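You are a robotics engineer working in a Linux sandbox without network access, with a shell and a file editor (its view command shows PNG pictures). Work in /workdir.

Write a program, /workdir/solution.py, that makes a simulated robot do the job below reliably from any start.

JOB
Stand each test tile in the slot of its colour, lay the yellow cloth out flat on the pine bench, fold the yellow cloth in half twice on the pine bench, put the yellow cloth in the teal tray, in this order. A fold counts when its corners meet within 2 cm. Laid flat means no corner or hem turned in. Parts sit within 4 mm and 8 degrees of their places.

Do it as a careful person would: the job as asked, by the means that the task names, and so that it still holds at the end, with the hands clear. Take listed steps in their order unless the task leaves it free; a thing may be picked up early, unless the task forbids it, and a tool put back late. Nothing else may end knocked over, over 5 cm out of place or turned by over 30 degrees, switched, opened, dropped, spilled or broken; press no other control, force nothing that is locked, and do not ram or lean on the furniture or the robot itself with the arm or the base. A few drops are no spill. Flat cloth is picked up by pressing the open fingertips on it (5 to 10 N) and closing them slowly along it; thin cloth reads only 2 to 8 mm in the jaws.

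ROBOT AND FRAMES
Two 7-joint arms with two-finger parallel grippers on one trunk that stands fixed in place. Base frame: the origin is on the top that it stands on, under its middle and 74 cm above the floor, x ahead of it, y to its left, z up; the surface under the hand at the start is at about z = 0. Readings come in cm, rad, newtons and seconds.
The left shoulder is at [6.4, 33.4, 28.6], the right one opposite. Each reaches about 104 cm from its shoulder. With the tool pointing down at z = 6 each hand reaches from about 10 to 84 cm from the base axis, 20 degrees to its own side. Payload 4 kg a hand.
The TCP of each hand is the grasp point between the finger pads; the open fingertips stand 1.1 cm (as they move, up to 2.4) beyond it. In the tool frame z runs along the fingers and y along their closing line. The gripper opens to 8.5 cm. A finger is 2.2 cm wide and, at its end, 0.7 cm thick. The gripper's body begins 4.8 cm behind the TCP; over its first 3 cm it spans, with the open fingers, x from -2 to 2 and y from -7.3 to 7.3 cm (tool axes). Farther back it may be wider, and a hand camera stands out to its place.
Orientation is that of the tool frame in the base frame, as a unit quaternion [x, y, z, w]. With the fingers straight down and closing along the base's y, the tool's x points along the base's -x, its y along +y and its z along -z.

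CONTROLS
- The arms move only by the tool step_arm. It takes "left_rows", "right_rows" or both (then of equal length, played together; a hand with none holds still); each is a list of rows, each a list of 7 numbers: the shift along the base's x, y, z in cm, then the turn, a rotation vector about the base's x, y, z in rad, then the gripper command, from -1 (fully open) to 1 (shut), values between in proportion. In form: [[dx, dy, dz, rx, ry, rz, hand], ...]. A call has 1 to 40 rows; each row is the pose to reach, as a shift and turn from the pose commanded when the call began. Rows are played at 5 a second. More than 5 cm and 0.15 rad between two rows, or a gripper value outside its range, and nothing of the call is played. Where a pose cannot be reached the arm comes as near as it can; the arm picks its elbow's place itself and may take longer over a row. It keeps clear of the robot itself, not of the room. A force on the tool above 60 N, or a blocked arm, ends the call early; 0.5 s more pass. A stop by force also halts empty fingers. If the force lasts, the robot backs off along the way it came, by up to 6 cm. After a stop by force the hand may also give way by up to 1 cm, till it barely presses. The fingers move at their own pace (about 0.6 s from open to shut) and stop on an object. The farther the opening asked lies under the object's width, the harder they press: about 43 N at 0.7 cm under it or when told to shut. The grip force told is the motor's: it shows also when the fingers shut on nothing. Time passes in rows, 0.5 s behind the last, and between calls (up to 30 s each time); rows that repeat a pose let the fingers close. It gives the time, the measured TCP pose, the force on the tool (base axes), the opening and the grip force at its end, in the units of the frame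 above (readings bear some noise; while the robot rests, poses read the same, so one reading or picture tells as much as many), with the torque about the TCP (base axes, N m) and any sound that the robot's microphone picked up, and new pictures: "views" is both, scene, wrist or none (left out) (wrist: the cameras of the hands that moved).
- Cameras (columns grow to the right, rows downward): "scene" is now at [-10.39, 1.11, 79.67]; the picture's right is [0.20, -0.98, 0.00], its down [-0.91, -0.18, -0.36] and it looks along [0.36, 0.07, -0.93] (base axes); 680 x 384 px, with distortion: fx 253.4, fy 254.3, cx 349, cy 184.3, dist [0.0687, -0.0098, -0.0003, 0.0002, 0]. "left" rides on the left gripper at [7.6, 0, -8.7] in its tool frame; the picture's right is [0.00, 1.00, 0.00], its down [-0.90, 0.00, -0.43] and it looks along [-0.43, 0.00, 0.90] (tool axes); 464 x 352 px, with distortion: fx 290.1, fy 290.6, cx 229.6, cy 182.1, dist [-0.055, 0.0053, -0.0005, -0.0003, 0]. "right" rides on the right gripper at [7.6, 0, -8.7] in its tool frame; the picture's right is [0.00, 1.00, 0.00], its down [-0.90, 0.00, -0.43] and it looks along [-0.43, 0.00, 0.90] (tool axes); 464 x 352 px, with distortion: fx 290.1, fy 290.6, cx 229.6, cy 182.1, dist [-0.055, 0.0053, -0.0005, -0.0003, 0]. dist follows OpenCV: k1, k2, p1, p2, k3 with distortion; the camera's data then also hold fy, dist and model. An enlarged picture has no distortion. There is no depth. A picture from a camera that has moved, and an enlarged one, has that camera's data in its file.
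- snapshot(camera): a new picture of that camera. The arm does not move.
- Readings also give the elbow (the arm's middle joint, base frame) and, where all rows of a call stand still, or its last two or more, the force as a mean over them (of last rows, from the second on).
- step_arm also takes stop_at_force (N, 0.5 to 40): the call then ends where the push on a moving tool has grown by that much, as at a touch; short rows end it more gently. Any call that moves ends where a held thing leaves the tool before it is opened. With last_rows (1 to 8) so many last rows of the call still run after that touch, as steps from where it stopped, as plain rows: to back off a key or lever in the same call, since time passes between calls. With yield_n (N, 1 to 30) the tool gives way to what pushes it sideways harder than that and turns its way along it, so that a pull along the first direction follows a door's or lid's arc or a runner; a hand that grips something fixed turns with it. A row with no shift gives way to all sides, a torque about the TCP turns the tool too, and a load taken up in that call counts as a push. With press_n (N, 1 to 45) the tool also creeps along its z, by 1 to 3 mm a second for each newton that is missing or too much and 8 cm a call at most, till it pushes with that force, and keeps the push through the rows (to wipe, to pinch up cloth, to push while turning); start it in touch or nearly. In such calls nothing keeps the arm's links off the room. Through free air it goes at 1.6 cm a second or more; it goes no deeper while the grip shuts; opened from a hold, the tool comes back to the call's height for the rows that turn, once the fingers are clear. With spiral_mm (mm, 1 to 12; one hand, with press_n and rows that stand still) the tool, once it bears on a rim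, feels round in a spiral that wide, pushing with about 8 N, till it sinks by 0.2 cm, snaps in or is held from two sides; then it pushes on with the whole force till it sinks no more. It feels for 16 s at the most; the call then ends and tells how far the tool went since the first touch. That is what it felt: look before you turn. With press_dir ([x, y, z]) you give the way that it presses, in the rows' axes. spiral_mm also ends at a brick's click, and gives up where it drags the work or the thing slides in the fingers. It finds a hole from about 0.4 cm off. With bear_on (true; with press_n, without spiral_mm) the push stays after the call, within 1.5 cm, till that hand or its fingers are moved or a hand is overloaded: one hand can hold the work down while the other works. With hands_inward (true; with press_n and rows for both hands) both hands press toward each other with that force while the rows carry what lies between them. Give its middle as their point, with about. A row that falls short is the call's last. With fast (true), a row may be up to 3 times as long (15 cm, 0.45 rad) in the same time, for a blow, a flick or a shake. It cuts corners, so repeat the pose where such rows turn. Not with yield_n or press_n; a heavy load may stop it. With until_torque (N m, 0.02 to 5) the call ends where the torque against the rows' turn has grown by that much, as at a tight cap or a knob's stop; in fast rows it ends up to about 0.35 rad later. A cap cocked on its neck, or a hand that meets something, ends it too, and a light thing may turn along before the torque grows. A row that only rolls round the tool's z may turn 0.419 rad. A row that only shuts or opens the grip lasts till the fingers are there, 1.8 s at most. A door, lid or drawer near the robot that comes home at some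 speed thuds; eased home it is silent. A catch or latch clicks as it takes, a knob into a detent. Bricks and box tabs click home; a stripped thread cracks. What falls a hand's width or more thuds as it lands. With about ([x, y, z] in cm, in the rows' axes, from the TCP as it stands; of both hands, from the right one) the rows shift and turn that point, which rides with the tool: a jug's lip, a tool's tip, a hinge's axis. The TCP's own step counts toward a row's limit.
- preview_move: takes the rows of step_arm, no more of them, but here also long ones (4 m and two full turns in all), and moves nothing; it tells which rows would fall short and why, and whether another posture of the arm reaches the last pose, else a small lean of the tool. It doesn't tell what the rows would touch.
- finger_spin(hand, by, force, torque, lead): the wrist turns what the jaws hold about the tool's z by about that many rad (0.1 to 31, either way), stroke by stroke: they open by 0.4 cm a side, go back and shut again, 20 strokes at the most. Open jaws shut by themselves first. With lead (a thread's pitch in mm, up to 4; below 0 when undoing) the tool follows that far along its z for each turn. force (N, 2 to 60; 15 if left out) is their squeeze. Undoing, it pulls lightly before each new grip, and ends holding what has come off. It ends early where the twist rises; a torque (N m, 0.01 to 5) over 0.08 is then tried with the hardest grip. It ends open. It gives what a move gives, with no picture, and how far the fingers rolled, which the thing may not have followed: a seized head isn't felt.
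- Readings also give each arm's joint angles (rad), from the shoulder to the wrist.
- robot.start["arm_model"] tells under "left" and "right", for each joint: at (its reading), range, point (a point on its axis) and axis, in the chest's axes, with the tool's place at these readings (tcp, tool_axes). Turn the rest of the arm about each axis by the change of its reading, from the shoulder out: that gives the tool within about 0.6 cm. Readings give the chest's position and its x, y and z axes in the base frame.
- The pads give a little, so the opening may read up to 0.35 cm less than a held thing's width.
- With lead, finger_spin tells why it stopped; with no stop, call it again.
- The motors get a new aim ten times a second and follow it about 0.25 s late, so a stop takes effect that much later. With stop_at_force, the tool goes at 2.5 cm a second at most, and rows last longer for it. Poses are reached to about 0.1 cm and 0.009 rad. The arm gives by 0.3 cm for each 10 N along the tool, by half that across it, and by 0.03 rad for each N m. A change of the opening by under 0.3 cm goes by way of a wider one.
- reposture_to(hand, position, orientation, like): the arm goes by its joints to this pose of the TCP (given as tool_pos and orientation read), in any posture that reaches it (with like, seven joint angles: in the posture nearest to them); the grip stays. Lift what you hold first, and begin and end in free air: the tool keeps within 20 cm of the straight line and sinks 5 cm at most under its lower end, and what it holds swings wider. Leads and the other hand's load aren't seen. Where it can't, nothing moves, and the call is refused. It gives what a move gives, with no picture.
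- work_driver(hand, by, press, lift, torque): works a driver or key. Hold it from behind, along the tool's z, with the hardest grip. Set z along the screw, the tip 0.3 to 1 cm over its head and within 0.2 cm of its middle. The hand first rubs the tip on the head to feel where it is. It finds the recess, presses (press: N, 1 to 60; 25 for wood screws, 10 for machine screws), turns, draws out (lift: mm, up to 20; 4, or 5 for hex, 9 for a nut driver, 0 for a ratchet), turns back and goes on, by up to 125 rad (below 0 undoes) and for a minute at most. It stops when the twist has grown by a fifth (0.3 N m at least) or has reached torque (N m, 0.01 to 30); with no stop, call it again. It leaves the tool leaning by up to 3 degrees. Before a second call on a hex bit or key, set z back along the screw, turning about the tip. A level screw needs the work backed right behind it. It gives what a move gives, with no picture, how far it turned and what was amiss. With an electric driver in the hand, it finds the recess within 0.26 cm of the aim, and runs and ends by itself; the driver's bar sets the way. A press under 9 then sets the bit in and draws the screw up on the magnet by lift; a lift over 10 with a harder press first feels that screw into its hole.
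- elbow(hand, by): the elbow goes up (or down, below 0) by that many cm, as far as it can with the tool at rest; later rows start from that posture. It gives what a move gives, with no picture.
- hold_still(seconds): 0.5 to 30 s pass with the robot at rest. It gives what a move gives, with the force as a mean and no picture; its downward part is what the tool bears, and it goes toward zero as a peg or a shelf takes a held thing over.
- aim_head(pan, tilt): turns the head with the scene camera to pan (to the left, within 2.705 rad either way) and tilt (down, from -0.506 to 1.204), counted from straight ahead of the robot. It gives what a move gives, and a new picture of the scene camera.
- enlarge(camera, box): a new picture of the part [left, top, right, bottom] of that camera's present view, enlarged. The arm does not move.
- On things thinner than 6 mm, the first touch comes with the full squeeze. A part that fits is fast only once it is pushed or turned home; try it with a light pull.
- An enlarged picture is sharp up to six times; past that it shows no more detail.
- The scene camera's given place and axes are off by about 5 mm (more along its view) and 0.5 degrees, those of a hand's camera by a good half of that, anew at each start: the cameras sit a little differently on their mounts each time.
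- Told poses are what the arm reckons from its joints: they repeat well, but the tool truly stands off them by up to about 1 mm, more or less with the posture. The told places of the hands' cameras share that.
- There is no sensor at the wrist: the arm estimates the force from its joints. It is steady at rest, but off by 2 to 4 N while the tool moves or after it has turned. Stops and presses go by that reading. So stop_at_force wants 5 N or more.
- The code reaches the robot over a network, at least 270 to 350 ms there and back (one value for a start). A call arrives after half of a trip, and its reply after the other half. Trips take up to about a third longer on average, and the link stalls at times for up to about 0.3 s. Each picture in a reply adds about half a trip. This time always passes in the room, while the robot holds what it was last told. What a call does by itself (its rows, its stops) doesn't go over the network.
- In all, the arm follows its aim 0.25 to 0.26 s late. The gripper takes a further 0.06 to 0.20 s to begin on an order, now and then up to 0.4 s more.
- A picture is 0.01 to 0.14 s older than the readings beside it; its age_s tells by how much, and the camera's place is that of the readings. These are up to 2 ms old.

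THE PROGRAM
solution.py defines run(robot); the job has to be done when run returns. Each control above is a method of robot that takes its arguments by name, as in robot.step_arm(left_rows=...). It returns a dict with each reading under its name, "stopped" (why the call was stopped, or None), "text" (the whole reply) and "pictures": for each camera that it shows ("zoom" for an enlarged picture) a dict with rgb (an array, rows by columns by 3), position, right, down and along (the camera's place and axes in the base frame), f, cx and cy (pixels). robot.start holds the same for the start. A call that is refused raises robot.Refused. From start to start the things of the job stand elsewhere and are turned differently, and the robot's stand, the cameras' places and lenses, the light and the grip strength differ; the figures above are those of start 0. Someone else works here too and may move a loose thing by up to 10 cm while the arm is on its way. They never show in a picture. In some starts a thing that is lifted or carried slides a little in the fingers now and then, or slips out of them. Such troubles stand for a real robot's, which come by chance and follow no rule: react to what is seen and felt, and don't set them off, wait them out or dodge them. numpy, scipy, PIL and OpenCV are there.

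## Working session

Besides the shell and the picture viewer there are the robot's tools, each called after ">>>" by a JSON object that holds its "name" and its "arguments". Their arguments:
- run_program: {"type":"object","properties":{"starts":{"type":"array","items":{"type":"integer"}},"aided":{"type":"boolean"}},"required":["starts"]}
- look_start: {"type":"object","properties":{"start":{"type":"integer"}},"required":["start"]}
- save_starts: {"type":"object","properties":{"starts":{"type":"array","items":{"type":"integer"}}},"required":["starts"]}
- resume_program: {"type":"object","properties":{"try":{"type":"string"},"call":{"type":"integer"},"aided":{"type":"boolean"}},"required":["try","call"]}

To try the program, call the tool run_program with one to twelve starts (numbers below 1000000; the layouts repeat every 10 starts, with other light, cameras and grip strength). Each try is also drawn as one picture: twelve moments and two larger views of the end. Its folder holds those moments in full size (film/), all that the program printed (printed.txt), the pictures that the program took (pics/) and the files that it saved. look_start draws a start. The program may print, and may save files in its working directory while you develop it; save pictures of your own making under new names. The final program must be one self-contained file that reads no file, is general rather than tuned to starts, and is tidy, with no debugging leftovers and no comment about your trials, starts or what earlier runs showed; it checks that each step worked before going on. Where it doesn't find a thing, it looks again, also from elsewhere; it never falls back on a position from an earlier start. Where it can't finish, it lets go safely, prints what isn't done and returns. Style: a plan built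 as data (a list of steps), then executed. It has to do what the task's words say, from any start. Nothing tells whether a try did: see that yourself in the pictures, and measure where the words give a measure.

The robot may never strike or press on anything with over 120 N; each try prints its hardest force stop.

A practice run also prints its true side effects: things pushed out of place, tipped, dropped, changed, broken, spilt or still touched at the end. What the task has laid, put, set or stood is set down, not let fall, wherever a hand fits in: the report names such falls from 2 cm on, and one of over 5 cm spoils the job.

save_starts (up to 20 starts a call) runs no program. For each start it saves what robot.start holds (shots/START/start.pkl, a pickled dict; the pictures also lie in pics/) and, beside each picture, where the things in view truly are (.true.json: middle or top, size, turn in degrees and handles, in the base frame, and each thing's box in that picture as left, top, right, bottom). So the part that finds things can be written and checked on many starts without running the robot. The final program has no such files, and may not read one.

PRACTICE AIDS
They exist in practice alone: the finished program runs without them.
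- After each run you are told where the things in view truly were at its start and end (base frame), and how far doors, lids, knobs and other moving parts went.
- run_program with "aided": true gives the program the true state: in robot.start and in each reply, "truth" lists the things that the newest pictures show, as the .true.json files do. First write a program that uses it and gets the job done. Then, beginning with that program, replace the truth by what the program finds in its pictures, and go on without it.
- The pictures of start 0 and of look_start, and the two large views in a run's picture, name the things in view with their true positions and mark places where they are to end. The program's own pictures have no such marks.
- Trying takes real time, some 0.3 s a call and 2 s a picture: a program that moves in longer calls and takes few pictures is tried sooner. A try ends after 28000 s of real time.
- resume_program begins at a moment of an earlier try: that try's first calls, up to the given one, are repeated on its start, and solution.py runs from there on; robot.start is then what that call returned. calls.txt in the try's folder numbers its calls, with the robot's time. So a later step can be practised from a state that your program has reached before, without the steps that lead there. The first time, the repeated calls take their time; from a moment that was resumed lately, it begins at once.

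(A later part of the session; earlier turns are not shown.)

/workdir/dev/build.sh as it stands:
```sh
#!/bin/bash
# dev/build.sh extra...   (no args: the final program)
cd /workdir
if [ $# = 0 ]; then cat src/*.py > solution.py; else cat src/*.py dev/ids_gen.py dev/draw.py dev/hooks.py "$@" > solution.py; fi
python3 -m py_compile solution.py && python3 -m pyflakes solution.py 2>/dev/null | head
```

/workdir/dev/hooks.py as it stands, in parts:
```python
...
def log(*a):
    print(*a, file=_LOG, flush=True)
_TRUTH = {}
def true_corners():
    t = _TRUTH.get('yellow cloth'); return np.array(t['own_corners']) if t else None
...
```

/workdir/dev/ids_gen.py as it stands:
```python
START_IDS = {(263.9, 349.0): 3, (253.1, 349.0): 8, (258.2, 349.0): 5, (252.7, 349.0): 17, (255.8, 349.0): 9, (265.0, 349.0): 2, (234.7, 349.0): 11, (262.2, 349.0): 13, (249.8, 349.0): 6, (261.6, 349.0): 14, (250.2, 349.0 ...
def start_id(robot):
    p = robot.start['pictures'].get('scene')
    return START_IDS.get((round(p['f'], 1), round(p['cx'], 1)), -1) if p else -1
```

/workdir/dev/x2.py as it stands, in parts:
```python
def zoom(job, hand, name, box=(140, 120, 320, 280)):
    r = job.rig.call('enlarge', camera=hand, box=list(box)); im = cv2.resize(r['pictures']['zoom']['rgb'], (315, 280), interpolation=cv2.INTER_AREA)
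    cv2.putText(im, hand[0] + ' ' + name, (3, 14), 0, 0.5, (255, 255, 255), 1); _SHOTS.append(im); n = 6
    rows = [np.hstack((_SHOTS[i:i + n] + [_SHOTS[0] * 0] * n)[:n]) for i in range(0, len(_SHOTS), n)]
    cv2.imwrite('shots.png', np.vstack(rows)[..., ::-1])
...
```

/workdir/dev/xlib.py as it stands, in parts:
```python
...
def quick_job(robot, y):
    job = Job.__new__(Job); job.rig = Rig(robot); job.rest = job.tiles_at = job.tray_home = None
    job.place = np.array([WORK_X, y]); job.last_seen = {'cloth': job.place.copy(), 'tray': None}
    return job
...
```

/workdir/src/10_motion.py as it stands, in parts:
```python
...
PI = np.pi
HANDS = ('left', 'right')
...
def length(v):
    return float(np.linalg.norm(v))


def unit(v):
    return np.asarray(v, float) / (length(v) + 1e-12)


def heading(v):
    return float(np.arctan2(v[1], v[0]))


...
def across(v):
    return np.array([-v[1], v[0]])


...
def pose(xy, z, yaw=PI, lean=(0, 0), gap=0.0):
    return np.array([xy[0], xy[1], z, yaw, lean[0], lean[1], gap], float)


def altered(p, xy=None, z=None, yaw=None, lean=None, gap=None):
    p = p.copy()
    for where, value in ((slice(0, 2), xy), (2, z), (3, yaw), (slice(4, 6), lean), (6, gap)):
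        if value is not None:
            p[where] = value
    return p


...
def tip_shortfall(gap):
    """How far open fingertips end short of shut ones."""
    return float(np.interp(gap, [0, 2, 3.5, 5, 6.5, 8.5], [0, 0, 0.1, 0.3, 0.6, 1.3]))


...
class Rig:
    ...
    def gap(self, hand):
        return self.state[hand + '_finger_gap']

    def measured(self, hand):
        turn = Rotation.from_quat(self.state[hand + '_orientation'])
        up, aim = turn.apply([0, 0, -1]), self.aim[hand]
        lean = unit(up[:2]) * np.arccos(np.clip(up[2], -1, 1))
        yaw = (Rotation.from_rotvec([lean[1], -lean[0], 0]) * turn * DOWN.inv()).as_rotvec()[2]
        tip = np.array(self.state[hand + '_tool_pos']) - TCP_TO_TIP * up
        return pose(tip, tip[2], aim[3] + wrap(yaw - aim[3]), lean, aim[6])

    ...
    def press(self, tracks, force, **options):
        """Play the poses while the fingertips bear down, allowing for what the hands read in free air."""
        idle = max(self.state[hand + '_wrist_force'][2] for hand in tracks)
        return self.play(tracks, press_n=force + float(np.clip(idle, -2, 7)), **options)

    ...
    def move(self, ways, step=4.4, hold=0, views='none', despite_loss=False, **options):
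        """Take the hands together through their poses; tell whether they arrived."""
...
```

```bash
cd /workdir; cat dev/p2.py; python3 dev/p2.py 039 038 036 032 | cut -c1-200
```

```text
# every fold-2 pinch: gather of top and bottom layer
import re,sys,glob,numpy as np
sys.path.insert(0,'dev'); from f4 import parse
np.set_printoptions(suppress=True,linewidth=200)
for f in sorted(sum((glob.glob('runs/%s_*'%a) for a in sys.argv[1:]),[])):
    L=open(f+'/log.txt').read().split('\n'); res=[i for i,l in enumerate(L) if l.startswith('RES') and 'FAILED' not in l and 'dropped' not in l and 'raise' not in l]+[len(L)-1]
    for a,b in zip(res,res[1:]):
        if not L[a].startswith('RES fold1'): continue
        P=[p for p in map(parse,L[a:b]) if p]; pins=[i for i,p in enumerate(P) if p[3]=='pinch']
        for n,(i,j,k) in enumerate(zip(pins[::3],pins[1::3],pins[2::3])):
            c,H,hs,_,_=P[i]; side=H[0,:2]-H[1,:2]; span=np.linalg.norm(side); side/=span; ax=np.array([side[1],-side[0]]); O=H[1,:2]
            if span>12: break
            loc=lambda c:np.c_[(c[:,:2]-O)@ax,(c[:,:2]-O)@side,c[:,2]]
            c0=loc(c)
            if n==0:
                fr=np.flatnonzero(c0[:,0]>0); bk=np.flatnonzero(c0[:,0]<0)
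                if len(fr)!=2: break
                fr=fr[np.argsort(c0[fr,2]-0.01*c0[fr,1])]; bk=np.array([[q for q in bk if (q-p)%2][0] for p in fr]) if (fr[0]-fr[1])%2 else bk
            g=lambda c:[(c0[fr[m],0]-loc(c)[fr[m],0],loc(c)[bk[m],0]-c0[bk[m],0]) for m in (0,1)]
            G=np.round(g(P[j][0]),1); G2=np.round(g(P[k][0]),1)
            print(f[5:].replace('start',''),n,'R%s>%s L%s'%(P[j][2][1][2],P[k][2][1][2],P[k][2][0][2]),'F%s>%s'%(hs[1][3],P[j][2][1][3]),'z%.2f'%P[j][1][1,2],'open %s'%hs[1][2],'bot',G[0].tolist(),'top',G[1].tolist(),'| up',G2.sum(1).round(1).tolist(),'hem b/t %.1f/%.1f'%tuple((c0[fr[m],1]+c0[bk[m],1])/2 for m in (0,1)),'mid %.1f/%.1f'%tuple((c0[fr[m],0]+c0[bk[m],0])/2 for m in (0,1)), L[b][14:28] if k==pins[-1] else '')
032_0 0 R0.19>0.19 L0.24 F2>11 z0.26 open 4.97 bot [1.7, 1.8] top [2.4, 2.0] | up [2.6, 4.3] hem b/t -1.3/-2.0 mid -0.0/0.3 
032_0 1 R0.29>0.24 L0.19 F4>12 z0.27 open 5.04 bot [1.8, 2.1] top [1.4, 2.0] | up [3.3, 2.8] hem b/t -1.5/-2.1 mid 0.2/-0.1 
032_0 2 R0.24>0.24 L0.19 F3>13 z0.27 open 4.97 bot [1.7, 1.9] top [1.9, 1.9] | up [4.0, 4.1] hem b/t -1.3/-1.5 mid 0.3/0.1 
032_0 3 R0.41>0.24 L0.36 F2>12 z0.31 open 4.97 bot [1.3, 1.7] top [1.4, 1.9] | up [3.0, 3.1] hem b/t -2.1/-2.0 mid -0.1/0.1 
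032_0 4 R0.48>0.19 L0.24 F2>13 z0.31 open 4.99 bot [1.8, 2.4] top [1.6, 2.3] | up [3.5, 3.3] hem b/t -2.2/-2.0 mid -0.5/0.0 ew('the finger
032_1 0 R0.40>0.25 L0.14 F1>14 z0.18 open 5.04 bot [1.9, 2.4] top [2.0, 2.5] | up [4.3, 4.4] hem b/t -1.2/-2.0 mid -0.1/-0.1 
032_1 1 R0.22>0.22 L0.22 F1>14 z0.18 open 5.04 bot [1.7, 2.3] top [1.7, 2.4] | up [3.2, 3.4] hem b/t -1.2/-1.5 mid 0.1/0.1 
032_1 2 R0.47>0.22 L0.36 F2>17 z0.17 open 5.00 bot [2.0, 2.0] top [1.8, 2.0] | up [3.1, 3.0] hem b/t -1.3/-1.8 mid 0.1/0.2 
032_1 3 R0.43>0.22 L0.22 F2>15 z0.19 open 5.04 bot [1.9, 2.2] top [1.9, 2.2] | up [3.0, 3.2] hem b/t -1.5/-1.9 mid -0.1/0.1 
032_1 4 R0.22>0.22 L0.25 F2>15 z0.20 open 5.04 bot [1.9, 2.0] top [1.9, 2.0] | up [3.0, 3.1] hem b/t -1.7/-2.1 mid -0.1/0.0 ew('the finger
032_10 0 R0.60>0.24 L0.28 F0>13 z0.19 open 5.04 bot [1.8, 2.1] top [1.9, 2.3] | up [3.9, 4.1] hem b/t -1.3/-1.9 mid 0.2/-0.1 
032_10 1 R0.64>0.20 L0.20 F1>12 z0.18 open 5.00 bot [1.2, 1.3] top [1.9, 2.0] | up [1.7, 3.4] hem b/t -1.4/-1.3 mid 0.6/0.1 
032_10 2 R1.20>0.20 L0.24 F0>2 z0.21 open 5.00 bot [0.2, 1.6] top [1.0, 1.8] | up [1.8, 4.0] hem b/t -1.3/-1.4 mid 0.9/-0.4 
032_10 3 R2.95>0.24 L0.24 F0>0 z0.15 open 4.96 bot [0.7, 0.9] top [0.7, 1.0] | up [1.7, 4.0] hem b/t -1.2/-1.4 mid 0.7/-0.4 
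032_10 4 R0.69>0.20 L0.20 F0>15 z0.17 open 5.04 bot [1.8, 2.1] top [1.6, 2.3] | up [3.1, 3.3] hem b/t -1.2/-1.5 mid 0.6/-0.2 ew('the finger
032_11 0 R0.58>0.58 L0.25 F3>10 z0.19 open 5.04 bot [1.9, 1.6] top [1.8, 1.7] | up [3.8, 3.9] hem b/t -2.0/-2.6 mid 0.6/0.6 9 spread 2.1 [
032_2 0 R0.46>0.46 L0.23 F0>9 z0.19 open 5.05 bot [1.6, 2.0] top [1.7, 2.0] | up [3.9, 4.1] hem b/t -2.4/-2.7 mid -0.2/-0.4 9 spread 2.3 [
032_3 0 R0.26>0.23 L0.20 F1>11 z0.22 open 5.02 bot [1.8, 2.1] top [1.9, 2.3] | up [4.1, 4.3] hem b/t -1.5/-2.0 mid -0.0/-0.2 
032_3 1 R0.53>0.20 L0.23 F2>12 z0.22 open 4.95 bot [1.6, 1.7] top [1.6, 1.9] | up [3.0, 3.3] hem b/t -1.9/-2.1 mid -0.1/-0.1 
032_3 2 R0.20>0.20 L0.26 F3>11 z0.19 open 5.02 bot [1.7, 1.6] top [1.2, 1.9] | up [2.5, 2.8] hem b/t -2.1/-2.1 mid -0.2/-0.1 
032_3 3 R0.59>0.33 L0.26 F3>9 z0.22 open 5.02 bot [2.0, 1.8] top [1.6, 1.9] | up [5.1, 4.9] hem b/t -2.3/-2.3 mid -0.7/-0.2 9 spread 2.7 [
032_4 0 R0.60>0.20 L0.24 F-1>14 z0.20 open 5.08 bot [1.6, 2.1] top [2.1, 1.9] | up [3.1, 2.8] hem b/t -1.8/0.3 mid -0.1/-1.5 
032_4 1 R1.04>0.40 L0.24 F1>14 z0.26 open 5.04 bot [1.9, 2.5] top [1.9, 2.4] | up [6.1, 6.2] hem b/t -1.7/-0.0 mid -0.1/-1.5 13 spread 5.3 
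032_5 0 R0.20>0.17 L0.23 F2>11 z0.17 open 5.05 bot [1.1, 0.7] top [1.6, 1.9] | up [1.7, 3.8] hem b/t -1.0/-2.7 mid 0.4/-0.1 
032_5 1 R0.35>0.35 L0.20 F2>13 z0.17 open 4.99 bot [2.2, 2.2] top [2.6, 1.4] | up [4.6, 4.8] hem b/t -0.1/-2.5 mid -0.0/-0.5 9 spread 5.7 [
032_6 0 R0.43>0.19 L0.24 F-4>8 z0.24 open 4.97 bot [1.7, 1.5] top [1.9, 2.3] | up [2.3, 3.4] hem b/t -1.7/-2.3 mid 0.3/-0.4 
032_6 1 R0.53>0.19 L0.19 F-3>10 z0.22 open 5.04 bot [1.9, 1.8] top [2.1, 1.8] | up [3.5, 5.0] hem b/t -1.5/-2.0 mid 0.1/-0.3 
032_6 2 R0.24>0.24 L0.19 F-2>10 z0.23 open 5.04 bot [1.6, 1.9] top [1.7, 1.7] | up [3.5, 3.3] hem b/t -1.8/-1.9 mid 0.1/0.1 
032_6 3 R0.55>0.24 L0.19 F-3>8 z0.25 open 5.04 bot [1.3, 2.1] top [1.4, 1.9] | up [3.2, 3.1] hem b/t -1.8/-1.9 mid -0.1/-0.1 
032_6 4 R0.36>0.36 L0.24 F-4>9 z0.22 open 4.99 bot [1.6, 1.8] top [1.7, 1.8] | up [3.8, 4.0] hem b/t -1.9/-1.9 mid 0.1/-0.0 9 spread 1.3 [
032_7 0 R0.40>0.28 L0.24 F2>15 z0.21 open 5.00 bot [1.7, 1.9] top [2.0, 1.9] | up [3.9, 4.3] hem b/t -1.3/-1.9 mid -0.3/0.2 13 spread 1.9 
032_8 0 R0.32>0.28 L0.28 F2>11 z0.17 open 4.96 bot [1.4, 2.2] top [1.5, 2.4] | up [4.0, 4.3] hem b/t -2.1/-2.7 mid -0.1/0.1 9 spread 2.1 [
032_9 0 R0.40>0.40 L0.21 F-0>10 z0.19 open 4.96 bot [1.8, 1.7] top [2.0, 1.8] | up [3.9, 4.0] hem b/t -0.3/-1.1 mid 0.0/0.1 9 spread 2.4 [
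036_12 0 R0.87>0.37 L0.25 F2>13 z0.33 open 4.96 bot [2.0, 1.8] top [2.0, 1.9] | up [5.8, 6.3] hem b/t -1.3/-2.2 mid 0.3/0.3 9 spread 1.3 B
036_13 0 R0.31>0.27 L0.31 F4>14 z0.16 open 5.03 bot [2.6, 1.8] top [2.7, 1.9] | up [4.1, 4.5] hem b/t -1.4/-2.3 mid 0.9/0.3 0 spread 2.4 B
036_13 0 R0.27>0.23 L0.35 F3>13 z0.18 open 5.03 bot [2.1, 1.9] top [2.1, 2.5] | up [3.9, 5.1] hem b/t -2.1/-2.2 mid 0.7/1.2 6 spread 10.5 
036_14 0 R0.55>0.20 L0.23 F-0>10 z0.14 open 4.99 bot [1.2, 0.7] top [2.0, 1.6] | up [2.8, 4.2] hem b/t -0.7/-2.3 mid 0.9/0.1 9 spread 12.6 
036_14 0 R0.55>0.20 L0.23 F-0>8 z0.15 open 5.03 bot [1.1, 2.1] top [1.8, 2.1] | up [3.0, 3.5] hem b/t -0.3/-2.3 mid 1.6/0.5 4 spread 8.6 B
036_15 0 R0.40>0.20 L0.00 F1>12 z0.21 open 5.04 bot [3.2, 2.2] top [2.1, 2.0] | up [5.6, 3.6] hem b/t -2.5/-1.8 mid 1.4/-0.3 
036_15 1 R0.48>0.28 L0.20 F1>9 z0.21 open 5.04 bot [1.4, 3.4] top [1.9, 3.8] | up [5.9, 6.0] hem b/t -2.9/-1.6 mid 1.4/0.6 9 spread 7.8 B
036_16 0 R0.44>0.40 L0.24 F-1>9 z0.23 open 5.04 bot [2.4, 2.0] top [2.4, 2.4] | up [4.8, 5.8] hem b/t -1.9/-2.6 mid 0.6/0.4 2 spread 2.8 B
036_18 0 R0.45>0.19 L0.19 F-1>11 z0.19 open 5.04 bot [1.9, 1.8] top [2.2, 1.8] | up [2.1, 3.7] hem b/t -1.3/-2.3 mid 0.2/0.4 5 spread 9.1 B
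036_19 0 R0.36>0.36 L0.23 F-4>9 z0.20 open 5.01 bot [1.9, 1.6] top [2.0, 1.9] | up [3.8, 4.2] hem b/t -1.9/-2.4 mid 0.2/0.4 4 spread 3.0 B
036_19 0 R0.33>0.33 L0.33 F-2>11 z0.19 open 4.97 bot [2.2, 1.9] top [2.1, 1.8] | up [4.1, 4.3] hem b/t -1.9/-2.3 mid 0.6/-0.0 5 spread 3.6 B
036_20 0 R0.51>0.51 L0.23 F1>9 z0.19 open 5.03 bot [2.1, 1.7] top [2.3, 1.9] | up [3.8, 4.3] hem b/t -1.4/-2.3 mid 0.1/0.2 4 spread 3.4 B
036_20 0 R0.27>0.27 L0.23 F2>11 z0.20 open 4.99 bot [1.9, 2.3] top [2.4, 2.8] | up [4.5, 5.8] hem b/t -2.4/-2.2 mid -0.6/0.8 1 spread 2.9 B
036_21 0 R0.31>0.31 L0.25 F0>8 z0.24 open 4.99 bot [1.7, 1.8] top [1.9, 2.0] | up [3.9, 4.3] hem b/t -1.4/-2.1 mid 0.2/0.3 1 spread 2.3 B
036_22 0 R0.56>0.56 L0.20 F-0>10 z0.19 open 4.96 bot [1.9, 1.6] top [2.0, 1.3] | up [3.7, 3.3] hem b/t -0.9/-1.8 mid -0.0/0.5 1 spread 3.0 B
036_23 0 R0.39>0.20 L0.25 F1>10 z0.20 open 4.96 bot [1.8, 2.2] top [1.8, 2.5] | up [3.9, 4.4] hem b/t -2.1/-2.5 mid 0.2/-0.3 9 spread 10.0 
036_23 0 R0.53>0.28 L0.20 F-0>11 z0.20 open 5.01 bot [1.8, 2.0] top [3.1, 2.6] | up [4.7, 7.4] hem b/t -1.7/-2.5 mid 0.4/0.1 4 spread 2.4 B
038_25 0 R0.20>0.20 L0.20 F0>11 z0.14 open 5.04 bot [1.4, 1.4] top [1.9, 2.1] | up [2.2, 3.7] hem b/t -2.2/-2.3 mid 0.5/-0.2 
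038_25 1 R1.44>0.20 L0.20 F3>2 z0.22 open 5.04 bot [2.1, 2.0] top [2.1, 1.9] | up [2.8, 3.8] hem b/t -2.2/-2.4 mid 0.1/-0.2 
038_25 2 R0.24>0.24 L0.20 F1>9 z0.16 open 5.00 bot [1.9, 2.0] top [1.9, 1.8] | up [4.1, 3.9] hem b/t -2.1/-2.3 mid -0.1/-0.2 
038_25 3 R0.43>0.20 L0.20 F2>11 z0.18 open 5.04 bot [2.1, 1.4] top [1.8, 2.0] | up [3.1, 3.5] hem b/t -2.5/-2.5 mid -0.0/-0.1 
038_25 4 R0.43>0.24 L0.24 F1>9 z0.24 open 5.04 bot [2.0, 0.8] top [2.0, 1.2] | up [2.7, 3.3] hem b/t -2.8/-2.5 mid 0.4/-0.1 
038_25 5 R0.24>0.24 L0.20 F1>11 z0.24 open 5.04 bot [1.6, 1.0] top [1.6, 1.4] | up [2.6, 3.3] hem b/t -2.8/-2.6 mid 0.6/-0.1 8 spread 26.8 
038_25 0 R0.20>0.20 L0.20 F0>9 z0.17 open 5.04 bot [1.2, 1.4] top [2.0, 1.9] | up [2.2, 3.4] hem b/t -2.2/-2.2 mid 0.4/-0.1 6 spread 27.6 
038_27 0 R0.43>0.35 L0.19 F3>13 z0.17 open 5.00 bot [2.6, 2.2] top [2.5, 1.6] | up [5.6, 4.7] hem b/t -2.8/-2.4 mid -1.1/0.4 9 spread 3.6 B
038_28 0 R0.48>0.48 L0.19 F0>11 z0.20 open 4.42 bot [1.7, 1.9] top [1.8, 2.0] | up [4.1, 4.3] hem b/t -2.0/-2.3 mid -0.2/-0.3 4 spread 1.8 B
038_29 0 R0.20>0.20 L0.28 F-2>7 z0.21 open 5.00 bot [0.9, 1.0] top [1.3, 1.8] | up [1.7, 3.2] hem b/t -2.1/-2.2 mid 0.0/-0.3 
038_29 1 R0.48>0.20 L0.32 F-4>9 z0.22 open 5.04 bot [1.7, 2.3] top [1.7, 2.1] | up [3.6, 6.1] hem b/t -1.9/-2.2 mid -0.2/-0.3 
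038_29 2 R0.48>0.48 L0.36 F-2>7 z0.21 open 5.04 bot [1.5, 2.0] top [1.7, 2.0] | up [3.7, 3.6] hem b/t -2.2/-3.1 mid -0.0/1.2 9 spread 1.6 B
038_30 0 R0.57>0.21 L0.23 F0>14 z0.15 open 4.99 bot [0.7, 0.8] top [3.3, 2.1] | up [1.2, 4.5] hem b/t -2.2/-2.3 mid 0.0/0.0 
038_30 1 R0.23>0.21 L0.23 F-2>12 z0.15 open 4.99 bot [1.4, 2.5] top [1.1, 2.2] | up [3.4, 3.0] hem b/t -2.2/-2.3 mid 0.0/-0.2 
038_30 2 R0.52>0.21 L0.29 F1>12 z0.17 open 5.04 bot [1.7, 1.9] top [1.7, 1.9] | up [3.8, 5.9] hem b/t -2.1/-2.2 mid -0.0/-0.5 1 spread 27.2 
038_31 0 R0.56>0.28 L0.24 F1>11 z0.21 open 4.48 bot [1.7, 1.9] top [2.0, 2.1] | up [4.0, 4.5] hem b/t -2.3/-2.4 mid -0.1/-0.2 1 spread 1.7 B
038_32 0 R0.39>0.39 L0.37 F-1>11 z0.21 open 4.44 bot [1.9, 2.1] top [2.1, 2.0] | up [4.1, 4.1] hem b/t -2.1/-2.3 mid -0.0/0.1 7 spread 1.2 B
038_33 0 R0.19>0.19 L0.19 F2>9 z0.13 open 5.06 bot [1.5, 1.7] top [4.0, 1.7] | up [2.3, 6.2] hem b/t -2.2/-2.1 mid -0.2/0.3 1 spread 27.6 
038_35 0 R0.56>0.19 L0.19 F0>11 z0.18 open 5.05 bot [1.3, 1.7] top [2.6, 1.9] | up [2.2, 7.0] hem b/t -1.8/-2.3 mid -0.3/-0.0 
038_35 1 R0.87>0.28 L0.15 F0>14 z0.19 open 5.05 bot [2.1, 2.7] top [1.7, 2.7] | up [4.5, 5.1] hem b/t -1.1/-2.7 mid 1.1/-0.3 4 spread 4.2 B
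039_37 0 R0.27>0.27 L0.23 F1>11 z0.23 open 4.45 bot [1.6, 1.9] top [2.1, 2.3] | up [3.6, 4.6] hem b/t -2.2/-2.2 mid -0.3/-0.2 7 spread 1.5 B
039_38 0 R0.20>0.20 L0.32 F2>10 z0.18 open 4.41 bot [1.2, 2.0] top [1.8, 2.1] | up [3.2, 3.9] hem b/t -2.5/-2.5 mid 0.0/-0.6 
039_38 1 R0.41>0.23 L0.20 F1>8 z0.19 open 4.44 bot [1.1, 1.9] top [1.1, 1.8] | up [3.7, 3.5] hem b/t -2.3/-2.4 mid 0.0/-0.6 
039_38 2 R0.32>0.32 L0.29 F2>11 z0.17 open 4.44 bot [0.9, 1.5] top [1.1, 2.1] | up [2.4, 3.4] hem b/t -2.3/-2.4 mid 0.7/-0.6 7 spread 2.2 B
039_40 0 R0.32>0.28 L0.28 F0>14 z0.19 open 4.36 bot [1.4, 1.7] top [2.1, 2.2] | up [2.8, 4.0] hem b/t -2.2/-2.4 mid 0.2/-0.1 6 spread 1.9 B
039_41 0 R0.19>0.19 L0.29 F-0>7 z0.18 open 4.45 bot [0.8, 2.4] top [1.5, 2.7] | up [2.9, 4.3] hem b/t -1.9/-2.1 mid -0.3/0.1 
039_41 1 R0.19>0.19 L0.32 F-0>10 z0.20 open 4.40 bot [0.5, 0.5] top [0.8, 0.9] | up [0.9, 1.8] hem b/t -2.1/-2.3 mid -0.1/-0.1 
039_41 2 R0.29>0.29 L0.29 F1>12 z0.18 open 4.45 bot [1.9, 1.5] top [1.7, 1.9] | up [3.2, 3.1] hem b/t -1.8/-2.2 mid -0.2/-0.1 1 spread 1.1 B
039_42 0 R0.19>0.19 L0.19 F2>11 z0.19 open 4.49 bot [1.9, 2.8] top [2.0, 4.1] | up [4.7, 7.3] hem b/t -2.3/-2.2 mid -0.1/-0.2 2 spread 24.2 
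039_43 0 R0.36>0.24 L0.27 F-2>7 z0.22 open 4.44 bot [1.8, 1.9] top [2.0, 1.9] | up [4.1, 4.1] hem b/t -2.3/-2.3 mid -0.4/-0.3 
039_43 1 R0.27>0.27 L0.24 F-1>10 z0.21 open 4.41 bot [1.4, 1.1] top [1.6, 1.7] | up [2.6, 3.2] hem b/t -2.5/-2.2 mid 0.0/-0.3 8 spread 2.3 B
039_44 0 R0.29>0.29 L0.33 F2>11 z0.15 open 4.45 bot [2.0, 1.8] top [2.3, 2.2] | up [4.3, 5.0] hem b/t -2.1/-2.2 mid 0.5/-0.2 8 spread 1.4 B
039_45 0 R0.20>0.20 L0.36 F1>13 z0.15 open 4.44 bot [0.7, 0.7] top [1.7, 2.3] | up [1.4, 3.8] hem b/t -2.4/-2.5 mid 0.1/-0.1 
039_45 1 R0.20>0.20 L0.29 F-0>10 z0.15 open 4.39 bot [0.8, 0.9] top [1.4, 1.1] | up [1.9, 2.4] hem b/t -2.3/-2.5 mid 0.0/0.2 
039_45 2 R0.40>0.20 L0.32 F-1>11 z0.17 open 4.44 bot [0.9, 1.8] top [1.2, 1.7] | up [2.2, 2.7] hem b/t -2.2/-2.4 mid -0.1/-0.1 
039_45 3 R0.36>0.24 L0.29 F-0>11 z0.19 open 4.37 bot [1.7, 2.0] top [1.6, 1.6] | up [3.9, 3.4] hem b/t -2.3/-2.4 mid -0.1/-0.1 
039_45 4 R0.29>0.29 L0.29 F0>14 z0.17 open 4.44 bot [1.7, 1.9] top [1.7, 1.9] | up [4.0, 3.9] hem b/t -2.3/-2.3 mid -0.1/-0.1 9 spread 1.6 B
039_46 0 R0.28>0.24 L0.32 F0>11 z0.19 open 4.36 bot [1.7, 3.0] top [1.9, 3.3] | up [4.3, 4.9] hem b/t -2.3/-2.2 mid 0.1/-0.3 
039_46 1 R0.24>0.24 L0.28 F0>10 z0.17 open 4.44 bot [1.7, 2.3] top [1.7, 2.4] | up [4.2, 4.3] hem b/t -2.3/-2.2 mid 0.1/-0.2 
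039_46 2 R0.36>0.28 L0.32 F-0>10 z0.18 open 4.36 bot [1.9, 1.7] top [1.8, 1.6] | up [3.8, 3.7] hem b/t -2.5/-2.3 mid -0.0/-0.3 9 spread 4.8 B
039_47 0 R0.44>0.44 L0.28 F4>13 z0.20 open 4.44 bot [1.9, 1.8] top [1.8, 1.7] | up [3.6, 3.7] hem b/t -2.1/-2.4 mid 0.0/0.1 3 spread 1.1 B
```

```bash
cd /workdir; cat dev/f4.py | head -40; cat > dev/t23.py <<'E'
# along-strip offset of the layers through fold 1
import re,sys,glob,numpy as np
sys.path.insert(0,'dev'); from f4 import parse
np.set_printoptions(suppress=True,linewidth=200)
for f in sorted(sum((glob.glob('runs/%s_*'%a) for a in sys.argv[1:]),[])):
    L=open(f+'/log.txt').read().split('\n')
    P=[p for p in map(parse,L) if p]
    for i,p in enumerate(P):
        c,H=p[0],p[1]
        if p[3]=='pinch' and len(H)==2 and P[i-1][3]!='pinch' and abs(float(p[2][1][2])-4.5)<0.15 and np.linalg.norm(H[0,:2]-H[1,:2])>20 and i+5<len(P) and P[i+3][3]=='carry':
            out=[]
            for n,q in enumerate(P[i:i+8]):
                c,H=q[0],q[1]
                if q[3] not in('pinch','carry','release'): break
                s=H[0,:2]-H[1,:2]; s/=np.linalg.norm(s); ax=np.array([s[1],-s[0]]); O=H[:,:2].mean(0)
                u,v=(c[:,:2]-O)@ax,(c[:,:2]-O)@s
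                if n==0: B=np.flatnonzero(u>0); T=np.flatnonzero(u<0); B=B[np.argsort(v[B])]; T=T[np.argsort(v[T])]
                if n in(0,2) or q[3]!='pinch': out.append('%s %s'%(q[3][:3],(v[T]-v[B]).round(1)))
                last=(np.diff(v[B]),np.diff(v[T]))
            print(f[5:].replace('start',''),' '.join(out),'len B,T %.1f %.1f'%(last[0][0],last[1][0]))
E
python3 dev/t23.py 038 039 040
```

```text
# stages of every fold: python3 dev/f4.py fold1|fold2 runs...
import re,sys,numpy as np
np.set_printoptions(suppress=True)
def parse(l):
    m=re.search(r'(\[\[.*\]\])',l); hs=re.findall(r'([lr])\[(.*?)\] g(\S+) F(\S+)',l)
    return (np.array(eval(m.group(1))),np.array([eval(h[1]) for h in hs]),hs,l.split()[2].split('/')[-1],'STOP' in l) if m and l.startswith('#') and len(hs)==2 else None
def folds(f, which):
    L=open(f+'/log.txt').read().split('\n'); res=[i for i,l in enumerate(L) if l.startswith('RES') and 'FAILED' not in l]
    for a,b in zip(res,res[1:]):
        if L[b].startswith('RES '+which):
            P=[p for p in map(parse,L[a:b]) if p]; pins=[i for i,p in enumerate(P) if p[3]=='pinch']
            if len(pins)<3 or P[-2][3]=='unpinch': continue
            P=P[pins[-3]:]; out=[]
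            for c,H,hs,w,stop in P:
                if w!='look': side=H[0,:2]-H[1,:2]; span=np.linalg.norm(side); side/=span; ax=np.array([side[1],-side[0]]); O=H[1,:2]
                out.append((w,np.c_[(c[:,:2]-O)@ax,(c[:,:2]-O)@side,c[:,2]],[float(h[2]) for h in hs],H[1,2],[h[3] for h in hs],stop,span))
            c=out[0][1]; o=np.argsort(-c[:,0])
            yield f[5:],L[b],out,o
if __name__=='__main__':
    for name,line,out,o in folds_all if 0 else [x for f in sys.argv[2:] for x in folds(f,sys.argv[1])]:
        c=out[0][1]
        if sys.argv[1]=='fold1': o=np.r_[sorted(o[:2],key=lambda k:c[k,1]),sorted(o[2:],key=lambda k:c[k,1])]
        else:
            L=open('runs/'+name+'/log.txt').read().split('\n'); k=L.index(line); c1=np.array(eval(re.search(r'(\[\[.*\]\])',[l for l in L[:k] if l.startswith('#') and '[[' in l][-1]).group(1)))
            ro=np.array(eval(line.split('TO ')[1])); rel=np.c_[c1[:,:2]-c1[:,:2].mean(0),c1[:,2]]; o=np.array([np.linalg.norm(rel-r,axis=1).argmin() for r in ro])
        print('##',name,line[4:32],'span %.1f'%out[0][6])
        for w,c,g,z,F,stop,_ in out[:-1]: print('  ',w[:4],'%.2f/%.2f'%tuple(g),'z%.1f'%z,'F'+'/'.join(F),str(c[o].round(1).tolist()).replace(' ',''),'STOP'*stop)
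038_25 pin [0.4 1.7] pin [0.5 1.4] car [1.  1.2] car [0.4 1.1] rel [0.4 0.9] len B,T 27.1 27.5
038_25 pin [0.4 0.9] pin [0.5 0.5] car [0.8 0.7] car [0.5 0.5] rel [0.4 0.5] len B,T 27.2 27.2
038_27 pin [ 1.3 -0.3] pin [2.  0.8] car [2.2 1.6] car [2.3 1.1] rel [2.  0.8] len B,T 27.7 26.6
038_28 pin [0.4 0.1] pin [0.8 0.6] car [0.3 0.1] car [0.4 0. ] rel [ 0.3 -0.1] len B,T 27.7 27.3
038_29 pin [0.4 0.6] pin [0.5 0.8] car [0.4 0.5] car [0.7 0. ] rel [ 0.7 -0. ] len B,T 27.3 26.6
038_30 pin [ 0.4 -0.2] pin [ 0.2 -0.3] car [-0.  -0.6] car [ 0.2 -0.2] rel [ 0.2 -0.2] len B,T 27.6 27.3
038_31 pin [0.9 0.4] pin [1.2 0.2] car [-0.  -0.2] car [0.2 0. ] rel [0.2 0. ] len B,T 27.3 27.1
038_32 pin [-0.6 -0.1] pin [-0.4  0.3] car [-0.4  0.3] car [-0.4  0.3] rel [-0.4  0.2] len B,T 27.0 27.6
038_33 pin [-1.2 -1.9] pin [-0.9 -0.7] car [-0.9 -0.7] car [-0.3 -0.6] rel [-0.3 -0.6] len B,T 27.5 27.3
038_35 pin [-0.7 -0.4] pin [-0.2 -0.6] car [-0.8 -0.6] car [-0.4 -0.3] rel [-0.3 -0.3] len B,T 26.8 26.8
039_37 pin [-0.3 -0.4] pin [-0.3  0.2] car [-0.1  0.3] car [-0.3  0.2] rel [-0.3  0.2] len B,T 27.1 27.6
039_38 pin [1.1 0.3] pin [1.  0.5] car [0.8 0.6] car [0.8 0.4] rel [0.8 0.4] len B,T 27.3 27.0
039_40 pin [-0.2  0.8] pin [0.3 0.8] car [0. 1.] car [0.1 0.6] rel [0.  0.6] len B,T 27.0 27.5
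039_40 pin [ 0.1 -0. ] pin [ 0.2 -0.6] car [ 0.1 -1. ] car [-0.2 -1.2] rel [-0.1 -1.2] len B,T 27.3 26.2
039_41 pin [ 0.2 -0.5] pin [ 0.2 -0.2] car [-0.5 -1. ] car [-0.1 -0.7] rel [-0.1 -0.7] len B,T 27.7 27.1
039_42 pin [ 0.7 -0.3] pin [ 0.5 -0.1] car [-0.  -0.5] car [ 0.5 -0.4] rel [ 0.6 -0.5] len B,T 27.7 26.6
039_43 pin [-0.5  0.6] pin [-0.1  0.5] car [-0.1  0.3] car [-0.  -0.2] rel [ 0.1 -0.2] len B,T 27.1 26.8
039_44 pin [0.9 1. ] pin [0.5 0.8] car [0.8 0.9] car [0.5 0.8] rel [0.5 0.8] len B,T 27.3 27.6
039_45 pin [ 0.8 -0.1] pin [0.5 0.1] car [0.4 0.3] car [ 0.4 -0.1] rel [ 0.4 -0.1] len B,T 27.5 27.0
039_46 pin [1.  0.9] pin [1.  0.3] car [ 0.2 -0.1] car [0.6 0.2] rel [0.7 0.2] len B,T 27.5 27.0
039_47 pin [-0.8  0. ] pin [-0.1  0.3] car [-0.1  0.1] car [-0.1  0. ] rel [-0.1  0. ] len B,T 26.8 26.9
040_49 pin [ 0.2 -0.1] pin [ 0.4 -0.2] car [-0.1 -0.5] car [ 0.4 -0.6] rel [ 0.4 -0.6] len B,T 27.5 26.5
040_50 pin [-0.3  1.3] pin [1.7 1.5] car [1.1 2.2] car [2.6 3.1] rel [1.6 2.9] len B,T 24.9 26.3
040_51 pin [-0.5  0.6] pin [-0.7  0.1] car [-0.8 -0.2] car [-1.6  0.2] rel [-1.6  0.2] len B,T 25.6 27.3
040_52 pin [-1.  -0.3] pin [-0.8 -0.6] car [-1.6 -0.8] car [-0.9 -0.5] rel [-0.9 -0.5] len B,T 26.9 27.3
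040_53 pin [ 0.7 -0.3] pin [0.6 0.3] car [0.7 0.4] car [0.8 0.2] rel [0.9 0.2] len B,T 27.5 26.8
040_54 pin [-0.1 -1.1] pin [-0.1 -0.5] car [ 0.3 -0.2] car [ 0.1 -0.5] rel [ 0.1 -0.5] len B,T 27.2 26.6
040_55 pin [1.4 0.6] pin [0.7 0.5] car [1.  0.7] car [0.8 0.4] rel [0.8 0.4] len B,T 27.4 26.9
040_56 pin [-0.   0.9] pin [0.2 0.7] car [-0.3  0.3] car [0.1 0.6] rel [0.1 0.6] len B,T 26.9 27.4
040_58 pin [-0.4 -1.1] pin [-0.8 -0.9] car [-1.4 -0.9] car [-0.9 -0.9] rel [-0.9 -0.9] len B,T 26.9 26.8
040_59 pin [ 0.5 -0.4] pin [0.9 1.2] car [0.5 3.6] car [-0.6  1.8] rel [-0.6  1.2] len B,T 25.5 27.3
```

```bash
cd /workdir; for k in 52 53 55 58; do echo $k; grep -B6 -m1 "^TRIAL" runs/040_start$k/log.txt | grep "^#" | cut -c1-250 | head -3; done
```

```text
52
#118 373.3 find/look l[43.02, 21.29, 21.96, 2.44, -0.0, -0.0] g4.00 F-1 r[36.45, -6.57, 41.17, 2.36, -0.21, 0.21] g8.52 F0 [[46.7, -24.8, 0.7], [46.2, -24.0, 0.2], [25.5, -6.8, 0.1], [25.8, -7.2, 0.2]] 
#119 377.8 trials/hover l[43.84, -6.45, 8.24, 4.02, 0.23, 0.27] g3.92 F-0 r[37.42, -14.01, 8.2, 0.86, 0.0, 0.0] g3.89 F2  
#120 380.2 trials/pinch l[43.86, -6.48, 0.79, 4.01, 0.23, 0.27] g3.92 F-1 r[37.54, -14.03, 0.45, 0.87, -0.0, 0.0] g3.89 F2 [[46.7, -24.8, 0.7], [46.2, -24.0, 0.2], [25.5, -6.8, 0.1], [25.8, -7.2, 0.2]] 
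53
#117 375.6 find/look l[42.99, 21.31, 21.98, 2.44, 0.0, -0.0] g4.03 F3 r[36.24, -6.55, 41.12, 2.35, -0.21, 0.21] g8.47 F2 [[25.6, -6.7, 0.2], [25.8, -6.7, 0.1], [46.7, -24.6, 0.1], [46.3, -23.7, 0.9]] 
#118 380.1 trials/hover l[44.08, -5.74, 8.18, 4.02, 0.22, 0.27] g3.96 F3 r[38.37, -12.7, 8.25, 0.88, -0.0, 0.0] g3.91 F-1  
#119 382.4 trials/pinch l[44.1, -5.71, 0.74, 4.02, 0.22, 0.27] g3.96 F2 r[38.25, -12.76, 0.47, 0.89, -0.0, 0.0] g3.91 F2 [[25.6, -6.7, 0.2], [25.8, -6.7, 0.1], [46.7, -24.6, 0.1], [46.3, -23.7, 0.9]] 
55
#89 294.9 find/look l[43.01, 22.02, 21.97, 2.44, 0.0, 0.0] g4.01 F-0 r[36.71, -5.74, 41.2, 2.36, -0.21, 0.21] g8.51 F2 [[25.9, -6.3, 0.1], [46.7, -23.4, 1.1], [47.5, -23.7, 0.2], [26.3, -6.4, 0.1]] 
#90 300.1 trials/hover l[44.37, -5.51, 8.21, 4.03, 0.23, 0.27] g4.48 F-1 r[37.43, -13.92, 8.23, 0.88, -0.0, -0.01] g4.56 F2  
#91 302.4 trials/pinch l[44.37, -5.49, 0.67, 4.03, 0.22, 0.27] g4.48 F-0 r[37.51, -13.86, 0.28, 0.88, -0.0, 0.0] g4.56 F3 [[25.9, -6.3, 0.1], [46.7, -23.4, 1.1], [47.5, -23.7, 0.2], [26.3, -6.4, 0.1]] 
58
#102 349.6 hover/unwind  
#103 354.0 trials/hover l[44.06, -21.9, 8.14, 4.02, 0.23, 0.26] g3.92 F3 r[37.1, -30.16, 8.21, 0.88, 0.0, 0.0] g3.88 F3  
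#104 356.4 trials/pinch l[43.97, -21.84, 0.78, 4.02, 0.22, 0.27] g3.92 F3 r[37.2, -30.26, 0.42, 0.88, 0.0, 0.0] g3.88 F3 [[46.9, -40.2, 0.4], [45.9, -40.0, 0.1], [25.5, -22.5, 0.1], [26.2, -23.1, 0.2]] 
```

```bash
cd /workdir; cat > dev/x4lib.py <<'E'
def setup(robot, y):
    job = quick_job(robot, y); rig = job.rig; job.tray_home = np.array([45.7, y - 7]); job.last_seen['tray'] = np.array([45.7, y - 31])
    for t in robot.start.get('truth') or []: _TRUTH[t['name']] = t
    c = true_corners(); H = {h: rig.aim[h] for h in HANDS}
    side = unit(H['left'][:2] - H['right'][:2]); axis = -across(side); u = (c[:, :2] - H['right'][:2]) @ axis
    fr = np.flatnonzero(u > 0); fr = fr[np.argsort(c[fr, 2])]; bk = [[q for q in np.flatnonzero(u < 0) if (q - p) % 2 and abs(length(c[q] - c[p]) - 27) < 3] for p in fr]
    bk = np.array([b[0] if len(b) == 1 else min(b, key=lambda q: abs(c[q, 2] - c[p, 2])) for b, p in zip(bk, fr)])
    job.ends, job.c0, job.axis, job.side = (fr, bk), c, axis, side
    hem = c[:, :2].mean(0); log('SETUP', fr, bk, u.round(1), ((c[:, :2] - H['right'][:2]) @ side).round(1))
    return job, hem, side, axis
def note(job, name, pic=True):
    c, (fr, bk) = true_corners(), job.ends; d = (c - job.c0)[:, :2] @ job.axis; rig = job.rig
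    log('NOTE', name, 'R %.2f L %.2f z %.2f F %.0f' % (rig.gap('right'), rig.gap('left'), rig.measured('right')[2], rig.state['right_wrist_force'][2]), 'gather', [[round(-d[fr[k]], 1), round(d[bk[k]], 1)] for k in (0, 1)], 't %.1f' % rig.state['t'])
    if pic: zoom(job, 'right', '%s %.2f' % (name, rig.gap('right')), (150, 150, 310, 292))
def grips2(hem, side, gap, inset=2.3, width=13.8, lgap=None):
    return {'left': pose(hem + side * (width - 1.9), 0, heading(side) + PI, side * 0.35, lgap or gap), 'right': pose(hem + side * inset, 0, heading(side), gap=gap)}
def lower(rig, grips):
    low = {hand: altered(p, z=p[2] + 0.6 - tip_shortfall(p[6]) + length(p[4:6])) for hand, p in grips.items()}
    rig.move({h: [altered(p, z=4), p] for h, p in low.items()}, step=2.5); return low
E
cat > dev/x4.py <<'E'
def run(robot):
    job, hem, side, axis = setup(robot, -26); rig = job.rig
    grips = grips2(hem, side, 5.8); low = lower(rig, grips); note(job, 'down')
    rig.press({h: [altered(p, gap=g) for g in [5.8] * 5 + list(np.linspace(5.8, 3.0, 8)[1:])] for h, p in low.items()}, 8, press_dir=[0, 0, -1]); note(job, 'pressed')
    z = {h: 0.55 + length(p[4:6]) for h, p in low.items()}
    rig.move({h: [altered(rig.aim[h], z=z[h])] * 2 for h in HANDS}, despite_loss=True); note(job, 'unloaded')
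    rig.move({h: [altered(rig.aim[h], gap=g) for g in (2.6, 2.2, 1.8)] for h in HANDS}, despite_loss=True); note(job, 'half')
    rig.move({h: [altered(rig.aim[h], gap=g) for g in (1.4, 1.0, 0.5, 0, 0)] for h in HANDS}, despite_loss=True); note(job, 'shut')
    rig.move({h: [altered(rig.aim[h], z=z[h] + 2.5, gap=0)] * 2 for h in HANDS}, despite_loss=True); note(job, 'up')
E
dev/build.sh dev/xlib.py dev/x4lib.py dev/x4.py
```

```text
(no output)
```

>>> {"name": "resume_program", "arguments": {"try": "040_start58", "call": 103, "aided": true}}

```text
start 58: the program crashed; ended at 356 s after 1 calls; force stops 0; side effects: polish cloth is still touched; picture: runs/041_start58/film.png
truly, at the start (base frame, cm): curing rest middle [38.5, -77.0, 2.3], turned 88.0 degrees; green test tile middle [35.3, -90.0, 3.9], turned 88.0 degrees; red test tile middle [46.5, -90.3, 3.9], turned 88.0 degrees; cream test tile middle [29.7, -89.8, 3.9], turned 88.0 degrees; blue test tile middle [40.9, -90.1, 3.9], turned 88.0 degrees; yellow cloth middle [23.9, -29.1, 1.7], its own corners [[25.1, -27.3, 1.4], [36.5, -29.5, 0.9], [19.9, -35.1, 0.1], [12.4, -24.5, 0.1]], 28% lying open; pine bench top [17.0, -39.2, 0.0], turned -90.0 degrees; linen tray top [45.9, -34.2, 0.4], turned 93.0 degrees; curing leaflet middle [3.4, -68.5, 13.3], turned 105.0 degrees; blue work shorts middle [40.1, 1.9, 3.4], its own corners (two of the hem, then the upper outer ends) [[44.7, 0.9, 0.1], [43.8, 13.8, 0.1], [33.4, 13.7, 0.6], [30.8, -1.1, 0.2]], the middle of its top edge [38.1, 9.5, 0.1], 18% lying open; curing board middle [38.3, -83.0, 0.5], turned 88.0 degrees
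truly, at the end (base frame, cm): curing rest middle [38.5, -77.0, 2.3], turned 88.0 degrees; green test tile middle [35.3, -90.0, 3.9], turned 88.0 degrees; red test tile middle [46.5, -90.3, 3.9], turned 88.0 degrees; cream test tile middle [29.7, -89.8, 3.9], turned 88.0 degrees; blue test tile middle [40.9, -90.1, 3.9], turned 88.0 degrees; yellow cloth middle [40.3, -26.7, 0.2], its own corners [[46.9, -40.2, 0.4], [45.9, -40.0, 0.1], [25.5, -22.5, 0.1], [26.2, -23.1, 0.2]], 52% lying open; pine bench top [17.0, -39.2, 0.0], turned -90.0 degrees; linen tray top [45.6, -58.6, 0.4], turned 90.0 degrees; blue work shorts middle [40.3, 2.0, 3.3], its own corners (two of the hem, then the upper outer ends) [[44.7, 0.9, 0.1], [43.8, 13.9, 0.1], [33.3, 13.7, 0.6], [30.8, -1.1, 0.2]], the middle of its top edge [38.1, 9.5, 0.1], 18% lying open; teal tray middle [45.6, -58.6, 1.3], turned 90.0 degrees
Traceback (most recent call last):
  File "solution.py", line 1719, in run
    grips = grips2(hem, side, 5.8); low = lower(rig, grips); note(job, 'down')
                                                             ~~~~^^^^^^^^^^^^^
  File "solution.py", line 1711, in note
    if pic: zoom(job, 'right', '%s %.2f' % (name, rig.gap('right')), (150, 150, 310, 292))
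            ^^^^
NameError: name 'zoom' is not defined
```

```bash
cd /workdir; sed -n '/^def zoom/,/^def run/p' dev/x2.py | head -n -1 >> dev/x4lib.py; dev/build.sh dev/xlib.py dev/x4lib.py dev/x4.py; cat runs/041_start58/log.txt | cut -c1-300; python3 -m pyflakes --version
```

```text
SETUP [1 0] [2 3] [ 14.   13.1 -13.8 -12.9] [-1.4 -1.9 -1.6 -1.6]
#1 356.0 run/lower l[43.78, -22.33, 0.48, 4.01, 0.22, 0.27] g5.80 F2 r[37.64, -29.78, 0.1, 0.87, -0.0, -0.0] g5.80 F3  
NOTE down R 5.80 L 5.80 z 0.10 F 3 gather [[np.float64(-0.0), np.float64(0.0)], [np.float64(-0.0), np.float64(0.0)]] t 356.0
python3.13: No module named pyflakes
```

>>> {"name": "resume_program", "arguments": {"try": "040_start58", "call": 103, "aided": true}}

```text
start 58: the program ran to its end; ended at 385 s after 13 calls; force stops 0; side effects: polish cloth is still touched; picture: runs/042_start58/film.png
truly, at the start (base frame, cm): curing rest middle [38.5, -77.0, 2.3], turned 88.0 degrees; green test tile middle [35.3, -90.0, 3.9], turned 88.0 degrees; red test tile middle [46.5, -90.3, 3.9], turned 88.0 degrees; cream test tile middle [29.7, -89.8, 3.9], turned 88.0 degrees; blue test tile middle [40.9, -90.1, 3.9], turned 88.0 degrees; yellow cloth middle [23.9, -29.1, 1.7], its own corners [[25.1, -27.3, 1.4], [36.5, -29.5, 0.9], [19.9, -35.1, 0.1], [12.4, -24.5, 0.1]], 28% lying open; pine bench top [17.0, -39.2, 0.0], turned -90.0 degrees; linen tray top [45.9, -34.2, 0.4], turned 93.0 degrees; curing leaflet middle [3.4, -68.5, 13.3], turned 105.0 degrees; blue work shorts middle [40.1, 1.9, 3.4], its own corners (two of the hem, then the upper outer ends) [[44.7, 0.9, 0.1], [43.8, 13.8, 0.1], [33.4, 13.7, 0.6], [30.8, -1.1, 0.2]], the middle of its top edge [38.1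, 9.5, 0.1], 18% lying open; curing board middle [38.3, -83.0, 0.5], turned 88.0 degrees
truly, at the end (base frame, cm): curing rest middle [38.5, -77.0, 2.3], turned 88.0 degrees; green test tile middle [35.3, -90.0, 3.9], turned 88.0 degrees; red test tile middle [46.5, -90.3, 3.9], turned 88.0 degrees; cream test tile middle [29.7, -89.8, 3.9], turned 88.0 degrees; blue test tile middle [40.9, -90.1, 3.9], turned 88.0 degrees; yellow cloth middle [40.3, -26.7, 0.9], its own corners [[44.7, -38.6, 0.6], [44.2, -38.6, 0.1], [27.5, -24.2, 0.1], [28.2, -24.7, 0.2]], 43% lying open; pine bench top [17.0, -39.2, 0.0], turned -90.0 degrees; linen tray top [45.6, -58.6, 0.4], turned 90.0 degrees; blue work shorts middle [40.3, 2.0, 3.3], its own corners (two of the hem, then the upper outer ends) [[44.7, 0.9, 0.1], [43.8, 13.9, 0.1], [33.3, 13.7, 0.6], [30.8, -1.1, 0.2]], the middle of its top edge [38.1, 9.5, 0.1], 18% lying open; teal tray middle [45.6, -58.6, 1.3], turned 90.0 degrees
```

```bash
cd /workdir; grep NOTE runs/042_start58/log.txt | sed 's/np.float64//g'
```

```text
NOTE down R 5.80 L 5.80 z 0.10 F 3 gather [[(-0.0), (0.0)], [(-0.0), (0.0)]] t 356.0
NOTE pressed R 2.96 L 3.00 z 0.11 F 12 gather [[(1.2), (1.4)], [(1.2), (1.4)]] t 360.0
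NOTE unloaded R 3.00 L 2.92 z 0.60 F 3 gather [[(1.3), (1.3)], [(1.3), (1.3)]] t 363.1
NOTE half R 1.76 L 1.84 z 0.60 F 3 gather [[(1.3), (1.3)], [(1.3), (1.3)]] t 365.1
NOTE shut R 0.40 L 0.24 z 0.61 F 3 gather [[(1.4), (1.8)], [(1.9), (1.7)]] t 382.3
NOTE up R 0.40 L 0.24 z 3.05 F 2 gather [[(2.2), (2.7)], [(2.7), (2.6)]] t 384.1
```

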